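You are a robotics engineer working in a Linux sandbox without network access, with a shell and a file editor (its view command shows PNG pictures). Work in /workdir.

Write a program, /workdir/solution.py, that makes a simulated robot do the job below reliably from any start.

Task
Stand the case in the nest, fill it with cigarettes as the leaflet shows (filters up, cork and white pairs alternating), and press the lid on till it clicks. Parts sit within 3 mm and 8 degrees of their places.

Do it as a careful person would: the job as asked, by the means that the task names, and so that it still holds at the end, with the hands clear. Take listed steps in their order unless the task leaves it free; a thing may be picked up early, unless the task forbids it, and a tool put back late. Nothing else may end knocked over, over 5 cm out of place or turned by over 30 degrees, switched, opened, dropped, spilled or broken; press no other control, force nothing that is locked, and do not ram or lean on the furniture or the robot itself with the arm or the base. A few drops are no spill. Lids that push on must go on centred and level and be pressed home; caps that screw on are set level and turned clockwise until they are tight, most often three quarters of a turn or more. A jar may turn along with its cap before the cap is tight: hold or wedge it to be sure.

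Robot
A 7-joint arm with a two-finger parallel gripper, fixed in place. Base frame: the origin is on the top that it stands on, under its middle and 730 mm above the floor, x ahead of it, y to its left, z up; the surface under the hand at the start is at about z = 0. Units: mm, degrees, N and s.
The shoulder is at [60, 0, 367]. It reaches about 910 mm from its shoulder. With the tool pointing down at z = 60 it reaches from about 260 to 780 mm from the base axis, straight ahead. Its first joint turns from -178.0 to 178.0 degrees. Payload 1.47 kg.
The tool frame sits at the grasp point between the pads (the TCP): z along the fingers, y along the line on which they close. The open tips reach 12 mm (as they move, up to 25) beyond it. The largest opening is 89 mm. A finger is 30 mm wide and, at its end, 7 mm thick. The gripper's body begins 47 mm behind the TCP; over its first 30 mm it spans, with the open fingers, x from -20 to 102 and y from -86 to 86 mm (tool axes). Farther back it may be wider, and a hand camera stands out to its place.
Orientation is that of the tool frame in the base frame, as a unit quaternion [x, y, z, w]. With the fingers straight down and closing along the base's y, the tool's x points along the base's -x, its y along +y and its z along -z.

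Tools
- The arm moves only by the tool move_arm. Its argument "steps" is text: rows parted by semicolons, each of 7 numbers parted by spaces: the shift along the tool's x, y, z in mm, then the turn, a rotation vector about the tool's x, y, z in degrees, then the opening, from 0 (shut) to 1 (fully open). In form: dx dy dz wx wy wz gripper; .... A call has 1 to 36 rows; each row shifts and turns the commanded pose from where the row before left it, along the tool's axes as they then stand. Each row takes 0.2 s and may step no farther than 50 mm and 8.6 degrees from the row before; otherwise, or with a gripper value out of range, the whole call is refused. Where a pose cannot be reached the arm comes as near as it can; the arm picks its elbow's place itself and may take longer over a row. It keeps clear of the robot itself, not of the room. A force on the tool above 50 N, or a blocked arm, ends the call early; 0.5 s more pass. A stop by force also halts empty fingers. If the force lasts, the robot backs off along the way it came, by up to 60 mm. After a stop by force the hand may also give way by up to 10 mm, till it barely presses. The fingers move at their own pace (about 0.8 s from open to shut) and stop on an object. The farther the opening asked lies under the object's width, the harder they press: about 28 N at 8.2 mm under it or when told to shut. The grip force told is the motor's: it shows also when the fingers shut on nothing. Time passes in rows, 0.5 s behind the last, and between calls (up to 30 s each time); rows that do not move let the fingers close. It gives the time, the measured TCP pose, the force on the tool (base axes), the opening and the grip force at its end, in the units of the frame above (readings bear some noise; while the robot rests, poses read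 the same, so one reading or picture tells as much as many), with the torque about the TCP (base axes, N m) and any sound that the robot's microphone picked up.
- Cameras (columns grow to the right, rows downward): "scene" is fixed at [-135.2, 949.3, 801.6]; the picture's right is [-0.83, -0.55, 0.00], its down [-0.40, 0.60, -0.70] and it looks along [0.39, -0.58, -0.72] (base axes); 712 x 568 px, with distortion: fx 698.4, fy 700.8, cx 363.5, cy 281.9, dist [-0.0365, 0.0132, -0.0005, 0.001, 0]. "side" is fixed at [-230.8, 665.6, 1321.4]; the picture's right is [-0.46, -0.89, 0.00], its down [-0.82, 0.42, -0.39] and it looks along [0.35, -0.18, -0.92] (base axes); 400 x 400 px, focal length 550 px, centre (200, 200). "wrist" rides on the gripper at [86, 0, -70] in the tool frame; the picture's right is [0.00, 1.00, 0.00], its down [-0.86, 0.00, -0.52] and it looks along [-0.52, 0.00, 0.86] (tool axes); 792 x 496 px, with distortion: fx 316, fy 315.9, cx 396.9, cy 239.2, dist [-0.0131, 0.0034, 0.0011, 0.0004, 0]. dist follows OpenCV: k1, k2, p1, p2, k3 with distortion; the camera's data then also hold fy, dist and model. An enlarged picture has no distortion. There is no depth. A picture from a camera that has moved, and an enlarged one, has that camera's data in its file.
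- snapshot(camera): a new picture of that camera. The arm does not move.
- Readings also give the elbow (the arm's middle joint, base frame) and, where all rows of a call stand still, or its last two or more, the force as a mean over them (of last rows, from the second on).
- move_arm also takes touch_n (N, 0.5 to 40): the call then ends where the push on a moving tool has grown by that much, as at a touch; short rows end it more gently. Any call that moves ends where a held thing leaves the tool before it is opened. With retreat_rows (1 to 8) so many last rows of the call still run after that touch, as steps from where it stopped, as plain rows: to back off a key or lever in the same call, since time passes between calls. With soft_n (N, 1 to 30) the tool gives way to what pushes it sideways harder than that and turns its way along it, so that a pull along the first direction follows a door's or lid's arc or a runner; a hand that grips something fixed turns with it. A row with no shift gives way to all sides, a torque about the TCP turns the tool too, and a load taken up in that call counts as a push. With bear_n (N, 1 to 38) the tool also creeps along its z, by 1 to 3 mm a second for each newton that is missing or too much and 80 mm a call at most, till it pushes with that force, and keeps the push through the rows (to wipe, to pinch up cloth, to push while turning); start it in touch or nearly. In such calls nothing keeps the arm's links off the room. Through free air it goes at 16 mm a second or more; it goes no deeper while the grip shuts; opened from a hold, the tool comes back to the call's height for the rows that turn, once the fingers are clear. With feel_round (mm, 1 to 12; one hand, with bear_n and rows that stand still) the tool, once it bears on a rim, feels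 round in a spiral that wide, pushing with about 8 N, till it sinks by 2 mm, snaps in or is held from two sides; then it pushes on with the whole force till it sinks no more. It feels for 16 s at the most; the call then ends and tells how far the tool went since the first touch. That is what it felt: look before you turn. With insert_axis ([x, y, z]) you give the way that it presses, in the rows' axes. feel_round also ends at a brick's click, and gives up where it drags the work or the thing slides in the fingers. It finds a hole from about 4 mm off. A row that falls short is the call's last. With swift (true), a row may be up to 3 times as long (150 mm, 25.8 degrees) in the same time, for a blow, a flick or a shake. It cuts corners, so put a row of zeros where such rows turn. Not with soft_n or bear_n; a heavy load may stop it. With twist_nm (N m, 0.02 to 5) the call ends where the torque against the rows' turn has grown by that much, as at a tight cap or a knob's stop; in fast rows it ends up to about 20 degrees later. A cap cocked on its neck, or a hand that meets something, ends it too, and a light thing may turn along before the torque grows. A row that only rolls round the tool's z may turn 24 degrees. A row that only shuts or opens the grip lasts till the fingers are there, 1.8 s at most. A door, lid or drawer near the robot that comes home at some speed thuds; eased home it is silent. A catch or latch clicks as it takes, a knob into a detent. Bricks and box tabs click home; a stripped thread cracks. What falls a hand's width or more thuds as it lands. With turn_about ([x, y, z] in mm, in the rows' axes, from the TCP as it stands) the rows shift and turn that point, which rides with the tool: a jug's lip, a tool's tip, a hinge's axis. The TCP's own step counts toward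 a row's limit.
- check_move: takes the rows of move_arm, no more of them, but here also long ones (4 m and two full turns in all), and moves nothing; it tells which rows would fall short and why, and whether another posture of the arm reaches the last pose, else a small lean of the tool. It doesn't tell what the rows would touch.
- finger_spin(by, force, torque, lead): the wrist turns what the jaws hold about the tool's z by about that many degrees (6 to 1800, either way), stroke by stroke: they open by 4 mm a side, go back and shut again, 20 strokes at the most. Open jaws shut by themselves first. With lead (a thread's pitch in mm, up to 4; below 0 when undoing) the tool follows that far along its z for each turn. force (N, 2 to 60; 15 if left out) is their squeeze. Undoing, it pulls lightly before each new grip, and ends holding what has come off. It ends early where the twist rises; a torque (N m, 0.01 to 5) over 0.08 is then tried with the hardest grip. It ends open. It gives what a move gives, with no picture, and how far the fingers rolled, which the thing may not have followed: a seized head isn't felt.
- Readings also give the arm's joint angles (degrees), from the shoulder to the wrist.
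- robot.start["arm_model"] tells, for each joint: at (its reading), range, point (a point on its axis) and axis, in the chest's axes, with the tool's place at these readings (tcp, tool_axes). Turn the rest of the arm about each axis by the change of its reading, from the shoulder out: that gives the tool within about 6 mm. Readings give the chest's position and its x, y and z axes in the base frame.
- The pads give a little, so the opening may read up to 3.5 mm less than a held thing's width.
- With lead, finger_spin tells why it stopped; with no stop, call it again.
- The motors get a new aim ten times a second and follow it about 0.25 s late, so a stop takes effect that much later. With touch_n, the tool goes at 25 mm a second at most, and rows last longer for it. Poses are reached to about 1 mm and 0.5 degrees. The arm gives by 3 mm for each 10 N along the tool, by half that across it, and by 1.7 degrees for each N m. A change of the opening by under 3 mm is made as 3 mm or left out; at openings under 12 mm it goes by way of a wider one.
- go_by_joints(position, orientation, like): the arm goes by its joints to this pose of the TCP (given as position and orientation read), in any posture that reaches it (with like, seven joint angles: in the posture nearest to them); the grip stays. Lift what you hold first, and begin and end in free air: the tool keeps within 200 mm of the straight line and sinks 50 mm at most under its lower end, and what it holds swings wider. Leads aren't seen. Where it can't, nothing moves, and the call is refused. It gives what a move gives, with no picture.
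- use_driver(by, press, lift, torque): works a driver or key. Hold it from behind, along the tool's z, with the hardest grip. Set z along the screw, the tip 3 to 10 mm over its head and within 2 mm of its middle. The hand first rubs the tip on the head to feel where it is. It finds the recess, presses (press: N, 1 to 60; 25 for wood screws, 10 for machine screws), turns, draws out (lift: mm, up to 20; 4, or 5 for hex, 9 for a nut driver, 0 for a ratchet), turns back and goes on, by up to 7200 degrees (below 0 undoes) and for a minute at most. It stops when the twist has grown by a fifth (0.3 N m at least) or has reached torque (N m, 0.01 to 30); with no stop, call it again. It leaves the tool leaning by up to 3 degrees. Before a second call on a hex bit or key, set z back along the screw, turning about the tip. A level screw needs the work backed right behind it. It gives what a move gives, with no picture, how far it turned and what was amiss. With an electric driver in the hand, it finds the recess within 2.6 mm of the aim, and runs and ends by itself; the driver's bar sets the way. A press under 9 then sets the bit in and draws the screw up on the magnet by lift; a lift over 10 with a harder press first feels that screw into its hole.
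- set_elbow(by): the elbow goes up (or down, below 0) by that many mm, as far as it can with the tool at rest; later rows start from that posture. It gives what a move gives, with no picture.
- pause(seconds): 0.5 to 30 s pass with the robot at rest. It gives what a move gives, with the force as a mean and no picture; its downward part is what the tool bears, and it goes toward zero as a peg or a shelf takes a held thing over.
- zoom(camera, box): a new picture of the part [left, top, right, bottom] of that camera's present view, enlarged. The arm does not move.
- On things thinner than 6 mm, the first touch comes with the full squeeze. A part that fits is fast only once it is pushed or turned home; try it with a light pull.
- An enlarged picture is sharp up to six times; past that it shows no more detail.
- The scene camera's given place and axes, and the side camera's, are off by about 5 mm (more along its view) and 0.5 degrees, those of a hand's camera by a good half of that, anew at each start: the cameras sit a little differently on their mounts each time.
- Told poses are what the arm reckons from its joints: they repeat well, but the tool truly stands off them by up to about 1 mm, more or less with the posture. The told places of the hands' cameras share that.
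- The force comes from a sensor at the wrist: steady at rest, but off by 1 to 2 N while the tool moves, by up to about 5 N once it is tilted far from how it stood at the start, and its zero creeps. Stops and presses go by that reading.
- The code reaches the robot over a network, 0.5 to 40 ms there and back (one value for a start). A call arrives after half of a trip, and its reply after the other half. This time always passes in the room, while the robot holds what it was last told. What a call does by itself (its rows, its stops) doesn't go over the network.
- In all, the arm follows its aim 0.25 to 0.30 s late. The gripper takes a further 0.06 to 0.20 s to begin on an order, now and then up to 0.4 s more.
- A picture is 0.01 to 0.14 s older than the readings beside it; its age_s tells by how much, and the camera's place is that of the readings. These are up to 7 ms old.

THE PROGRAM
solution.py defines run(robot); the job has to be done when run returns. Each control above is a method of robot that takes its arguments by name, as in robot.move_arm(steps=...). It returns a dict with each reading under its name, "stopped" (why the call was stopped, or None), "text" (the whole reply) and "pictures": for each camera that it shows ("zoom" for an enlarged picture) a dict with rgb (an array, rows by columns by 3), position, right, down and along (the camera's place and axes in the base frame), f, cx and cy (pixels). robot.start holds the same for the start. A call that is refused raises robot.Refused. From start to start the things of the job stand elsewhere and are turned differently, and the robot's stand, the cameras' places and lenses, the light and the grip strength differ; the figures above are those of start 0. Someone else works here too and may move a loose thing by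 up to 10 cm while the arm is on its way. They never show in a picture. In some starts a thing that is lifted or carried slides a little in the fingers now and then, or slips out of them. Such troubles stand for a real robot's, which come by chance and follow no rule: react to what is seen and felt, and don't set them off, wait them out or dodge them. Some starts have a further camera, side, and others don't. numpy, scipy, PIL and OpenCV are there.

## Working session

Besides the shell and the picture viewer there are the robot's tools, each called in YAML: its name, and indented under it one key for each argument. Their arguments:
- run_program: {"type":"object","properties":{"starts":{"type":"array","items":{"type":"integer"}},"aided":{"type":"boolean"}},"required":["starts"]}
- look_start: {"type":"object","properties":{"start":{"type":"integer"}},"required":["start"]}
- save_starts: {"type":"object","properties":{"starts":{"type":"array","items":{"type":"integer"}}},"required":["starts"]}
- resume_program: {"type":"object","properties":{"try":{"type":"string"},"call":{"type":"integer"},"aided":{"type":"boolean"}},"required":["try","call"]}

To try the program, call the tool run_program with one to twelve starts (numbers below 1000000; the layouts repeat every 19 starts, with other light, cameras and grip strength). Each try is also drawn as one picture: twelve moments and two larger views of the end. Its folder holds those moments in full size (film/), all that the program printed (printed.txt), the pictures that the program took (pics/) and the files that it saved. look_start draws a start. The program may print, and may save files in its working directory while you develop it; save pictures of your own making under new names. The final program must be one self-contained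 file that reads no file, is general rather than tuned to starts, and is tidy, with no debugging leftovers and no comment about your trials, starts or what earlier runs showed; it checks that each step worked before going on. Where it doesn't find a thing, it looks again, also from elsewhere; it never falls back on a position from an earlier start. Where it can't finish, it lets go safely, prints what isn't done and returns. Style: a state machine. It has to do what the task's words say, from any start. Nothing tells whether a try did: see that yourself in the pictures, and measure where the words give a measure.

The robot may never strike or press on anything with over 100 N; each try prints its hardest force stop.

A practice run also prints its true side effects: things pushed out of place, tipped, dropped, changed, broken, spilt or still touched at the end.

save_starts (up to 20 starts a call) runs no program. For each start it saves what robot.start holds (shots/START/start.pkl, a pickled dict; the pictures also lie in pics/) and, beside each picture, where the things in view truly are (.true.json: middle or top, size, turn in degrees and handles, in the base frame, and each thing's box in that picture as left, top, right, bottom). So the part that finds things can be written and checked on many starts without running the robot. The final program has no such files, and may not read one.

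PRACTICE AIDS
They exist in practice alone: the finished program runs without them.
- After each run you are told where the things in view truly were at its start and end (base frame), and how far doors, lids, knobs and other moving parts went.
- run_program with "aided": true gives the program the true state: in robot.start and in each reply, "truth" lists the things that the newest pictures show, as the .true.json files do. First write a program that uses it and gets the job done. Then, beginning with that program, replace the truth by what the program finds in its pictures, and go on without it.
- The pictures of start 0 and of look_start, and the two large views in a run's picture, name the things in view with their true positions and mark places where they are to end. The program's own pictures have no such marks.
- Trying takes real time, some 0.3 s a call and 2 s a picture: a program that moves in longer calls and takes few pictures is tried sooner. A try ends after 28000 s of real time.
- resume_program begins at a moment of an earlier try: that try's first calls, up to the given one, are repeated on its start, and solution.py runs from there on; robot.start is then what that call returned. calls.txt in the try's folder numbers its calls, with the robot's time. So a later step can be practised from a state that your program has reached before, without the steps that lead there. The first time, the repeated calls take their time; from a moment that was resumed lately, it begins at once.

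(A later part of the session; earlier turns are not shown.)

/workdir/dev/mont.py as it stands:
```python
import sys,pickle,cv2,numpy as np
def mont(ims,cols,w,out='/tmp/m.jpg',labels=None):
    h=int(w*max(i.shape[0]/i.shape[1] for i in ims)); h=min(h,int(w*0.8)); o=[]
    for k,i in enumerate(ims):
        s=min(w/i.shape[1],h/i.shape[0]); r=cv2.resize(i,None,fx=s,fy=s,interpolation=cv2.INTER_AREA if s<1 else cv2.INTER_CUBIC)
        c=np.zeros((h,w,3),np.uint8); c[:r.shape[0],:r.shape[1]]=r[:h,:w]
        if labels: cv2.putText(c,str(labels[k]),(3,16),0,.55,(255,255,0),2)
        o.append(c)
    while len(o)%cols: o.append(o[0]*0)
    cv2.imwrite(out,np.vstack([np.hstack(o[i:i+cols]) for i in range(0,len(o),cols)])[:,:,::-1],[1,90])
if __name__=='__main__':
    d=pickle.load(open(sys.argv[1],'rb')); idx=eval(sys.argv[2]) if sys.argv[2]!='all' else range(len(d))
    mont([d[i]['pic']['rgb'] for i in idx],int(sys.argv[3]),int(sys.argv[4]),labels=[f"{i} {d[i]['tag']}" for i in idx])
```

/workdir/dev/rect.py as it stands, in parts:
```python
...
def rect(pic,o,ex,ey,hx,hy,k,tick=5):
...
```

```bash
cd /workdir/dev; cat > /tmp/b.py <<'E'
import pickle,numpy as np,cv2,sys
sys.path.insert(0,'/workdir/dev')
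from rect import *
def bp(pic,u,v,z):
    d=pic['along']+pic['right']*(u-pic['cx'])/pic['f']+pic['down']*(v-pic['cy'])/pic['f']; return (pic['position']+d*(z-pic['position'][2])/d[2]).round()
S=lambda s:pickle.load(open(f'/workdir/shots/{s}/start.pkl','rb'))['pictures']['scene']
for s,pts in((2,[(513,175),(646,170),(559,301)]),(1,[(440,292),(574,380),(668,250)])):
    for z in (100,):print(s,[bp(S(s),*p,z) for p in pts])
print('pole',bp(S(1),574,355,100),bp(S(2),690,272,100))
print('leaflet',bp(S(0),197,347,0),bp(S(0),351,195,0),bp(S(0),75,174,265),bp(S(0),274,41,265),bp(S(0),107,299,0))
d=pickle.load(open('/workdir/runs/004_start0/data.pkl','rb'))
ims=[]
for i,ax in((21,1),(22,1),(23,0)):
    R=d[i]['R']; ims.append(rect(d[i]['pic'],d[i]['p']-R[:,2]*85,R[:,ax],R[:,2],110,120,2,10))
cv2.imwrite('/tmp/m.jpg',np.hstack(ims)[:,:,::-1],[1,92])
print(len(pickle.load(open('/workdir/runs/006_start0/data.pkl','rb'))))
E
python3 /tmp/b.py; tail -n 22 ../runs/006_start0/calls.txt | tr '\n' ';'
```

```text
2 [array([ 139., -148.,  100.]), array([-128., -141.,  100.]), array([143., 198., 100.])]
1 [array([154., 206., 100.]), array([-116.,  213.,  100.]), array([-119., -129.,  100.])]
pole [-93. 172. 100.] [-99. 150. 100.]
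leaflet [426. 545.   0.] [437. 127.   0.] [562. 556. 265.] [574. 141. 265.] [610. 551.   0.]
19
211 248.9 s move_arm;212 249.8 s move_arm;213 250.8 s pause;214 251.6 s move_arm;215 252.6 s pause;216 253.3 s move_arm;217 254.5 s move_arm;218 255.8 s move_arm;219 257.0 s move_arm;220 260.5 s move_arm;221 261.3 s move_arm;222 262.3 s pause;223 263.0 s move_arm;224 264.0 s pause;225 264.8 s move_arm;226 264.8 s zoom;227 268.8 s move_arm;228 269.9 s move_arm;229 270.7 s move_arm;230 270.7 s zoom;231 273.7 s move_arm;232 273.7 s zoom;
```

View /tmp/m.jpg

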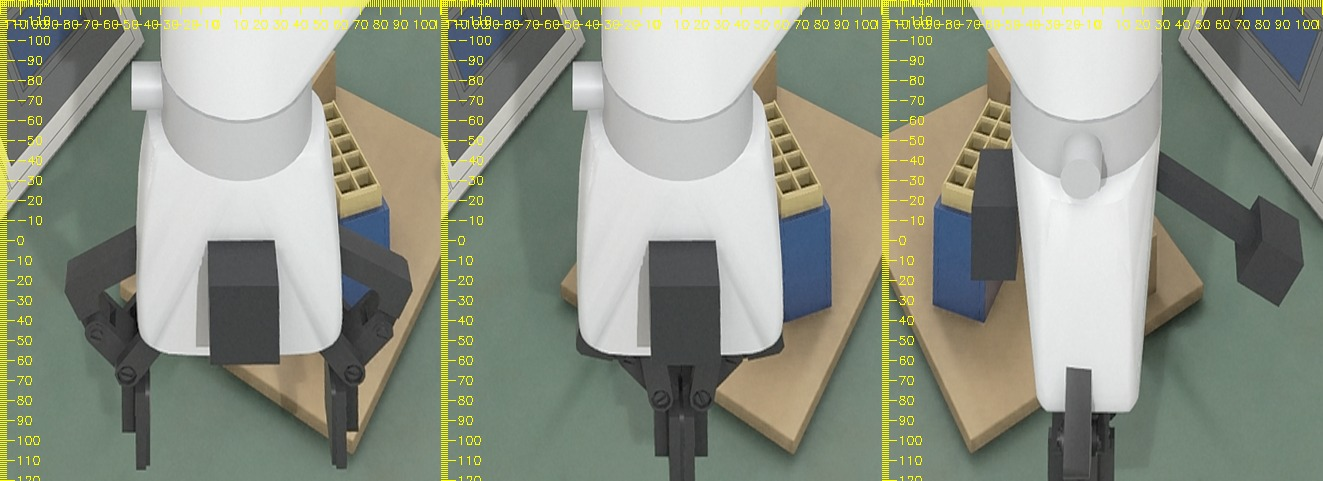

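```bash
cd /workdir/dev; cat > p1_geometry.py <<'E'
"""Stand a cigarette case in its nest, fill it as the leaflet shows and press the lid on.

Lengths are in mm, angles in degrees and forces in N. A pose is a 4 x 4 matrix in the base frame.
"""
import itertools

import cv2
import numpy as np
from scipy.spatial.transform import Rotation


class Setback(Exception):
    """A step did not work; the job looks again and tries anew."""


class Dropped(Setback):
    """The thing in the fingers is gone."""


# ---------------------------------------------------------------- geometry

UP = np.array([0.0, 0.0, 1.0])


def turn(vector):
    return cv2.Rodrigues(np.radians(np.asarray(vector, float)))[0]


def turn_vector(matrix):
    return Rotation.from_matrix(matrix).as_rotvec(degrees=True)


def turn_onto(a, b):
    """The shortest turn that takes direction a to direction b."""
    axis = np.cross(a, b)
    sine = np.linalg.norm(axis)
    return turn(axis / max(sine, 1e-9) * np.degrees(np.arctan2(sine, a @ b)))


def pose(axes=np.eye(3), place=(0, 0, 0)):
    result = np.eye(4)
    result[:3, :3], result[:3, 3] = axes, place
    return result


def flat_pose(x, y, z, yaw):
    return pose(turn([0, 0, yaw]), (x, y, z))


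def shifted(frame, by):
    return pose(frame[:3, :3], frame[:3, 3] + by)


def inverse(frame):
    return pose(frame[:3, :3].T, -frame[:3, :3].T @ frame[:3, 3])


def carry(frame, points):
    return np.asarray(points, float) @ frame[:3, :3].T + frame[:3, 3]


def nudged(frame, step):
    """The pose moved by step: a shift and a turn, both along its own axes."""
    return frame @ pose(turn(step[3:]), step[:3])


def gap(a, b):
    """The distance and the angle between two poses."""
    return np.linalg.norm(a[:3, 3] - b[:3, 3]), np.linalg.norm(turn_vector(a[:3, :3].T @ b[:3, :3]))


def wrap(angle):
    return (angle + 180) % 360 - 180


def bearing(vector):
    return np.degrees(np.arctan2(vector[1], vector[0]))


def level(angle):
    return np.array([np.cos(np.radians(angle)), np.sin(np.radians(angle)), 0.0])


def tilt(frame):
    return np.degrees(np.arccos(np.clip(frame[2, 2], -1, 1)))


def hand_axes(heading, pitch=0.0):
    """Tool axes with the camera on the side of heading; a positive pitch raises the camera."""
    return turn([0, 0, heading]) @ np.diag([1.0, -1, -1]) @ turn([0, pitch, 0])


def line(start, goal, step=40.0, step_angle=7.5):
    """Poses along the straight way from start (left out) to goal."""
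    distance, angle = gap(start, goal)
    count = int(max(1, np.ceil(distance / step), np.ceil(angle / step_angle)))
    twist = turn_vector(start[:3, :3].T @ goal[:3, :3])
    return [pose(start[:3, :3] @ turn(twist * s), start[:3, 3] + (goal[:3, 3] - start[:3, 3]) * s)
            for s in np.arange(1, count + 1) / count]


class Box:
    """A block between two corners, given in a frame of its own."""

    def __init__(self, low, high, frame=np.eye(4)):
        low, high = np.array(low, float), np.array(high, float)
        self.low, self.high = np.minimum(low, high), np.maximum(low, high)
        self.frame, self.back = frame, inverse(frame)
        self.half, self.middle = (self.high - self.low) / 2, (self.high + self.low) / 2

    def at(self, frame):
        return Box(self.low, self.high, frame @ self.frame)

    def corners(self):
        return carry(self.frame, list(itertools.product(*zip(self.low, self.high))))

    def distance(self, points):
        """How far the points are from the block; below zero inside it."""
        out = np.abs(carry(self.back, points) - self.middle) - self.half
        return np.linalg.norm(np.maximum(out, 0), axis=-1) + np.minimum(out.max(-1), 0)

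    def hides(self, eye, points, slack=0.0):
        """Whether the block, shrunk by slack, lies between the eye and each point."""
        origin = carry(self.back, eye)
        rays = carry(self.back, points) - origin
        rays[np.abs(rays) < 1e-9] = 1e-9
        a, b = (self.low + slack - origin) / rays, (self.high - slack - origin) / rays
        enter, leave = np.minimum(a, b).max(-1), np.maximum(a, b).min(-1)
        return (enter < leave) & (enter < 1) & (leave > 0)

    def faces(self, spacing):
        """For each face: points spread over it, its normal and the area that a point stands for."""
        counts = np.maximum(1, np.round(2 * self.half / spacing)).astype(int)
        for axis, side in itertools.product(range(3), (-1, 1)):
            ticks = [self.low[k] + 2 * self.half[k] * (np.arange(counts[k]) + 0.5) / counts[k] for k in range(3)]
            ticks[axis] = [self.middle[axis] + side * self.half[axis]]
            points = carry(self.frame, list(itertools.product(*ticks)))
            yield points, self.frame[:3, axis] * side, 4 * np.delete(self.half, axis).prod() / len(points)

    def skin(self, spacing):
        """Points all over the block's surface, its edges included."""
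        counts = np.ceil(2 * self.half / spacing).astype(int) + 1
        grid = np.stack(np.meshgrid(*map(np.linspace, self.low, self.high, counts)), -1).reshape(-1, 3)
        return carry(self.frame, grid[((grid == self.low) | (grid == self.high)).any(1)])


def block(x, y, z_low, z_high, at=(0, 0)):
    """An upright block of x by y about the point at."""
    return Box((at[0] - x / 2, at[1] - y / 2, z_low), (at[0] + x / 2, at[1] + y / 2, z_high))


E
cat > p2_arm.py <<'E'
# ---------------------------------------------------------------- the robot

FULL_OPENING = 88.9
CAMERA_MOUNT = pose(np.array([[0, 1, 0], [-0.8566, 0, -0.516], [-0.516, 0, 0.8566]]).T, (86.3, 0, -70.2))
ROBOT_STAND = [Box((-135, -152, 0), (158, 215, 101)), block(70, 70, 100, 1200, at=(-96, 160))]
HAND_BODY = [Box((-21, -52, -78), (21, 52, -47)), Box((-30, -52, -110), (30, 52, -78)),
             Box((-39, -56, -175), (39, 56, -110)), Box((-56, -18, -135), (-30, 18, -80)),
             Box((70, -20, -97), (104, 20, -56)), Box((30, -10, -130), (75, 10, -80))]
EASY_LOW = np.array([-170, -110, -170, 33, -115, 10, -168])
EASY_HIGH = np.array([170, 112, 170, 177, 115, 150, 168])


def finger_reach(opening):
    """How far the finger tips stand beyond the TCP; the fingers swing on links."""
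    return np.sqrt(55.0 ** 2 - (opening / 2 - 9) ** 2) - 29.9


def finger_boxes(opening):
    pad, tip = opening / 2, finger_reach(opening)
    parts = [(15, 0, 7, 18, 0), (15, 0, 14, 40, 18), (16, 0, 27, 52, 38), (12, -12, 42, 85, 52)]
    return [Box((-x, side * (pad + inner), tip - back), (x, side * (pad + outer), tip - front))
            for x, inner, outer, back, front in parts for side in (-1, 1)]


def hand_points(*openings):
    boxes = [box for opening in openings for box in finger_boxes(opening)]
    return np.vstack([box.skin(7) for box in boxes] + [box.skin(11) for box in HAND_BODY])


class Kinematics:
    """The arm as robot.start describes it, for trying out motions before they are made."""

    def __init__(self, start):
        model = start["arm_model"]
        chest = np.array(start["chest position"])
        self.rest = np.array(model["at"])
        self.points, self.axes = np.array(model["point"]) + chest, np.array(model["axis"])
        self.tool = pose(Rotation.from_matrix(np.array(model["tool_axes"]).T).as_matrix(), model["tcp"] + chest)
        self.shoulder = self.points[0]

    def forward(self, joints):
        """The tool's pose, and a point on each joint's axis with that axis."""
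        axes, place = np.eye(3), np.zeros(3)
        points, directions = np.zeros((7, 3)), np.zeros((7, 3))
        for k, angle in enumerate(joints - self.rest):
            points[k], directions[k] = axes @ self.points[k] + place, axes @ self.axes[k]
            axes = axes @ turn(self.axes[k] * angle)
            place = points[k] - axes @ self.points[k]
        return pose(axes, place) @ self.tool, points, directions

    def solve(self, goal, joints, rounds=8):
        """Joint angles for the pose that are near the given ones; None where the arm is not at ease."""
        for _ in range(rounds):
            tool, points, axes = self.forward(joints)
            error = np.r_[(goal[:3, 3] - tool[:3, 3]) / 300, cv2.Rodrigues(goal[:3, :3] @ tool[:3, :3].T)[0][:, 0]]
            if np.linalg.norm(error) < 0.003:
                return joints if ((joints > EASY_LOW) & (joints < EASY_HIGH)).all() else None
            jacobian = np.vstack([np.cross(axes, tool[:3, 3] - points).T / 300, axes.T])
            step = jacobian.T @ np.linalg.solve(jacobian @ jacobian.T + 1e-4 * np.eye(6), error)
            joints = joints + np.degrees(step) * min(1, 0.35 / np.abs(step).max())
        return None

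    def plain_posture(self, goal):
        """Joint angles for the pose with the elbow up, or None."""
        azimuth = bearing(goal[:3, 3] - self.shoulder)
        roll = wrap(azimuth - bearing(np.cross(UP, goal[:3, 1])))
        return self.solve(goal, np.array([azimuth, 15, 0, 115, 0, 50, roll]), rounds=25)

    def links(self, joints):
        """Balls that cover the elbow, the forearm and the wrist: their middles and radii."""
        tool, points, axes = self.forward(joints)
        forearm = points[4] - np.linspace(0, 340, 9)[:, None] * axes[4]
        wrist = carry(tool, [(0, 0, -190), (0, 0, -225), (0, 0, -260)])
        return np.vstack([points[3], forearm, wrist]), np.r_[75, 66, 66, np.full(7, 56), 44, 50, 50]

    def swing(self, start, goal):
        """Poses that go round the shoulder from start to goal and keep the last joint off its stop."""
        def polar(frame):
            out = frame[:3, 3] - self.shoulder
            axes = turn([0, 0, -bearing(out)]) @ frame[:3, :3]
            lean = turn_onto(-UP, axes[:, 2])
            return np.r_[bearing(out), np.hypot(*out[:2]), frame[2, 3], bearing(lean.T @ axes[:, 0]), turn_vector(lean)]

        def between(s):
            azimuth, radius, height, heading, *lean = a + (b - a) * s
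            place = np.r_[self.shoulder[:2], height] + level(azimuth) * radius
            return pose(turn([0, 0, azimuth]) @ turn(lean) @ hand_axes(heading), place)

        a, b = polar(start), polar(goal)
        steps = np.array([gap(between(s), between(s + 0.125)) for s in np.arange(8) / 8]).max(0) * 8
        count = int(max(1, np.ceil(steps[0] / 40), np.ceil(steps[1] / 7.5)))
        return [between(s) for s in np.arange(1, count + 1) / count]


class Arm:
    """Moves the tool along lists of poses and keeps the newest readings."""

    def __init__(self, robot):
        self.robot = robot
        self.kinematics = Kinematics(robot.start)
        self.clicks = 0
        self.holding = False
        self.read(robot.start)
        self.aim, self.opening = self.tool, min(self.width, FULL_OPENING)

    def read(self, reply):
        self.tool = pose(Rotation.from_quat(reply["orientation"]).as_matrix(), reply["position"])
        self.joints = np.array(reply["joint angles"])
        self.force = np.array(reply["contact_force"])
        self.width = reply["width"]
        self.clicks += "click" in reply["text"]
        self.stopped = reply["stopped"]

    def rows(self, start, poses):
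        rows = []
        for before, after in zip([start] + poses, poses):
            step = inverse(before) @ after
            numbers = [*step[:3, 3], *turn_vector(step[:3, :3]), min(1, self.opening / FULL_OPENING)]
            rows.append(" ".join(f"{number:.4f}" for number in numbers))
        return "; ".join(rows)

    def follow(self, poses, **options):
        """Go through the poses; False where the robot stopped early."""
        held = self.width
        for first in range(0, len(poses), 36):
            part = poses[first:first + 36]
            self.read(self.robot.move_arm(steps=self.rows(self.aim, part), **options))
            distance, angle = gap(self.tool, part[-1])
            pressing = np.linalg.norm(self.force) > 5
            short = distance > 15 or angle > 4
            astray = (distance > 2.5 or angle > 1) and not pressing
            self.aim = self.tool if self.stopped or short or astray else part[-1]
            if self.holding and self.width < held - 2:
                self.holding = False
                raise Dropped("the thing slipped out of the fingers")
            if self.stopped or short:
                return False
        return True

    def slide(self, by, step=25.0, **options):
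        """Shift the tool in a straight line; False where it was stopped."""
        return self.follow(line(self.aim, shifted(self.aim, by), step), **options)

    def settle(self, goal, within=0.35):
        """Take out what is left between the measured pose and the goal nearby."""
        for _ in range(3):
            distance, angle = gap(self.tool, goal)
            if distance < within and angle < within:
                break
            self.follow(line(self.aim, goal @ inverse(self.tool) @ self.aim) * 1)

    def open_to(self, opening):
        self.holding = False
        self.opening = opening
        self.follow([self.aim])

    def grip(self, width):
        """Shut the fingers on a thing of that width; False where they found something else."""
        self.open_to(max(width - 9, 0))
        self.holding = -3.0 < self.width - width < 1.5
        return self.holding

    def rest(self, seconds=0.5):
        self.read(self.robot.pause(seconds=seconds))

    def untwist(self, goal):
        """Go to a pose in free air by the joints, so as to end with the elbow up."""
        like = self.kinematics.plain_posture(goal)
        self.read(self.robot.go_by_joints(position=goal[:3, 3].tolist(), like=like.tolist(),
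                                          orientation=Rotation.from_matrix(goal[:3, :3]).as_quat().tolist()))
        self.aim = self.tool


E
cat > e4.py <<'E'
import pickle
def run(robot):
    data=[]
    try: job(robot,data)
    finally: pickle.dump(data,open('data.pkl','wb'))
def job(robot,data):
    arm=Arm(robot); K=arm.kinematics; truth={}
    def keep(tag,r,name):
        T=r['truth']['things'] if isinstance(r['truth'],dict) else r['truth']
        for t in T:
            if 'size' in t: truth[t['name'] if 'tipped' not in t['name'] else (t['name'],tuple(t['centre']))]=t
        data.append(dict(tag=tag,pic=r['pictures'][name],tool=arm.tool,w=arm.width,q=arm.joints,truth=T))
    def go(goal):
        path=K.swing(arm.aim,goal); q=arm.joints
        for p in path:
            q=K.solve(p,q)
            if q is None: return False
        arm.follow(path); data.append(dict(tag='ik',pred=q,real=arm.joints,err=gap(arm.tool,goal))); return True
    def zoom(tag,T,rad):
        q=carry(inverse(arm.tool@CAMERA_MOUNT),T); u=396.9+316*q[0]/q[2]; v=239.2+316*q[1]/q[2]; h=316*rad/q[2]
        keep(tag,robot.zoom(camera='wrist',box=[int(max(0,u-1.6*h)),int(max(0,v-h)),int(min(792,u+1.6*h)),int(min(496,v+h))]),'zoom')
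    keep('start',robot.start,'scene')
    sc=robot.start['pictures']['scene']; mid=sc['position']-sc['along']*sc['position'][2]/sc['along'][2]
    az=bearing(mid-K.shoulder)
    arm.slide(UP*(400-arm.tool[2,3]),40)
    for i,a in enumerate((-35,0,35)):
        g=pose(hand_axes(az+a,28),np.r_[K.shoulder[:2],400]+level(az+a)*400)
        if i==0: arm.untwist(g)
        else: go(g)
        keep('survey',robot.snapshot(camera='wrist'),'wrist')
    keep('scene',robot.snapshot(camera='scene'),'scene')
    for name,tag,rad in(('packing nest','nest',85),('cigarette case','case',70),('case lid','lid',65)):
        c=np.array(truth[name]['centre']); a=bearing(c-K.shoulder)
        for h in(-50,50):
            if go(pose(hand_axes(a+h),np.r_[c[:2],190]+level(a+h)*25)): zoom(tag,c,rad)
    for name,tag in(('white tip stand','white'),('cork tip stand','cork')):
        c=np.array(truth[name]['centre']); a=bearing(c-K.shoulder)
        far=np.linalg.norm(c[:2]-K.shoulder[:2])>500
        if go(pose(hand_axes(a,25*far),np.r_[c[:2],250]-level(a)*40*far+level(a)*30*(not far))): keep(tag,robot.snapshot(camera='wrist'),'wrist')
    data.append(dict(tag='truth',truth=truth))
E
cat p1_geometry.py p2_arm.py e4.py > ../solution.py
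```

```text
(no output)
```

run_program:
  starts: [6]
  aided: true

```text
start 6: the program ran to its end; ended at 35 s after 24 calls; force stops 0; side effects: none; picture: runs/008_start6/film.png
truly, at the start (base frame, mm): packing nest middle [555.0, 98.0, 18.0], turned -125.0 degrees; cigarette case middle [506.0, -9.0, 23.0], turned 121.0 degrees; cork-tipped cigarette middle [683.0, 354.0, 61.0], turned 40.0 degrees; cork-tipped cigarette middle [641.0, 318.0, 61.0], turned 40.0 degrees; cork-tipped cigarette middle [599.0, 283.0, 61.0], turned 40.0 degrees; cork-tipped cigarette middle [734.0, 293.0, 61.0], turned 40.0 degrees; cork-tipped cigarette middle [692.0, 257.0, 61.0], turned 40.0 degrees; cork-tipped cigarette middle [650.0, 222.0, 61.0], turned 40.0 degrees; white-tipped cigarette middle [420.0, -43.0, 61.0], turned 37.0 degrees; white-tipped cigarette middle [380.0, -73.0, 61.0], turned 37.0 degrees; white-tipped cigarette middle [340.0, -103.0, 61.0], turned 37.0 degrees; white-tipped cigarette middle [300.0, -133.0, 61.0], turned 37.0 degrees; case lid middle [369.0, -162.0, 24.0], turned 76.0 degrees; white tip stand middle [336.0, -56.0, 23.0], turned -143.0 degrees; case leaflet middle [709.0, -51.0, 133.0], turned -133.0 degrees
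truly, at the end (base frame, mm): packing nest middle [555.0, 98.0, 18.0], turned -125.0 degrees; cigarette case middle [506.0, -9.0, 23.0], turned 121.0 degrees; cork-tipped cigarette middle [683.0, 354.0, 61.0], turned 40.0 degrees; cork-tipped cigarette middle [641.0, 318.0, 61.0], turned 40.0 degrees; cork-tipped cigarette middle [599.0, 283.0, 61.0], turned 40.0 degrees; cork-tipped cigarette middle [734.0, 293.0, 61.0], turned 40.0 degrees; cork-tipped cigarette middle [692.0, 257.0, 61.0], turned 40.0 degrees; cork-tipped cigarette middle [650.0, 222.0, 61.0], turned 40.0 degrees; white-tipped cigarette middle [420.0, -43.0, 61.0], turned 37.0 degrees; white-tipped cigarette middle [380.0, -73.0, 61.0], turned 37.0 degrees; white-tipped cigarette middle [340.0, -103.0, 61.0], turned 37.0 degrees; white-tipped cigarette middle [300.0, -133.0, 61.0], turned 37.0 degrees; case lid middle [369.0, -162.0, 24.0], turned 76.0 degrees; cork tip stand middle [667.0, 288.0, 23.0], turned -140.0 degrees; muslin middle [815.0, 443.0, 22.0], its own corners [[846.0, 464.0, 1.0], [909.0, 395.0, 20.0], [770.0, 489.0, 42.0], [731.0, 550.0, 5.0]], 20% lying open; case leaflet middle [709.0, -51.0, 133.0], turned -133.0 degrees
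```

```bash
cd /workdir/dev; python3 - <<'E'
import pickle,numpy as np,glob
from mont import mont
d=pickle.load(open(sorted(glob.glob('../runs/*_start6'))[-1]+'/data.pkl','rb'))
for x in d:
    if x['tag']=='ik': print(x['pred'].round(),x['real'].round(),np.round(x['err'],1))
p=[x for x in d if 'pic' in x][1:]
mont([x['pic']['rgb'] for x in p],4,400,labels=[x['tag'] for x in p])
E
```

```text
[-12. -37.  10. 147.  10.  41.  -8.] [-11. -36.   9. 147.   9.  41.  -7.] [0.8 0.3]
[ 12. -38.  19. 147.  19.  43. -15.] [ 12. -38.  19. 147.  20.  43. -15.] [2.4 0.4]
[-13.  21.  23. 115. -12.  46.  56.] [-10.  21.  20. 115. -10.  45.  55.] [2.5 0.6]
[-22.  25.  38. 115. -20.  47. -34.] [-22.  25.  38. 114. -20.  48. -34.] [1.  0.3]
[-23.  11.  19. 129.  -6.  41.  52.] [-21.  11.  17. 129.  -5.  41.  51.] [1.8 0.1]
[-29.  12.  30. 129.  -9.  41. -41.] [-30.  12.  32. 129. -10.  41. -41.] [0.8 0.4]
[-45.  -6.  14. 149.   3.  37.  45.] [-42.  -6.  12. 149.   2.  37.  45.] [1.7 0.2]
[-33.  -6.   9. 149.   2.  37. -48.] [-31.  -6.   7. 149.   1.  37. -48.] [1.1 0.1]
[-28. -26.  17. 155.   9.  51.  -8.] [-33. -27.  21. 154.  12.  52.  -9.] [0.7 0.4]
[ -6.  26.  33. 110. -30.  25.  21.] [ -5.  25.  32. 110. -28.  25.  20.] [0.6 0.3]
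```

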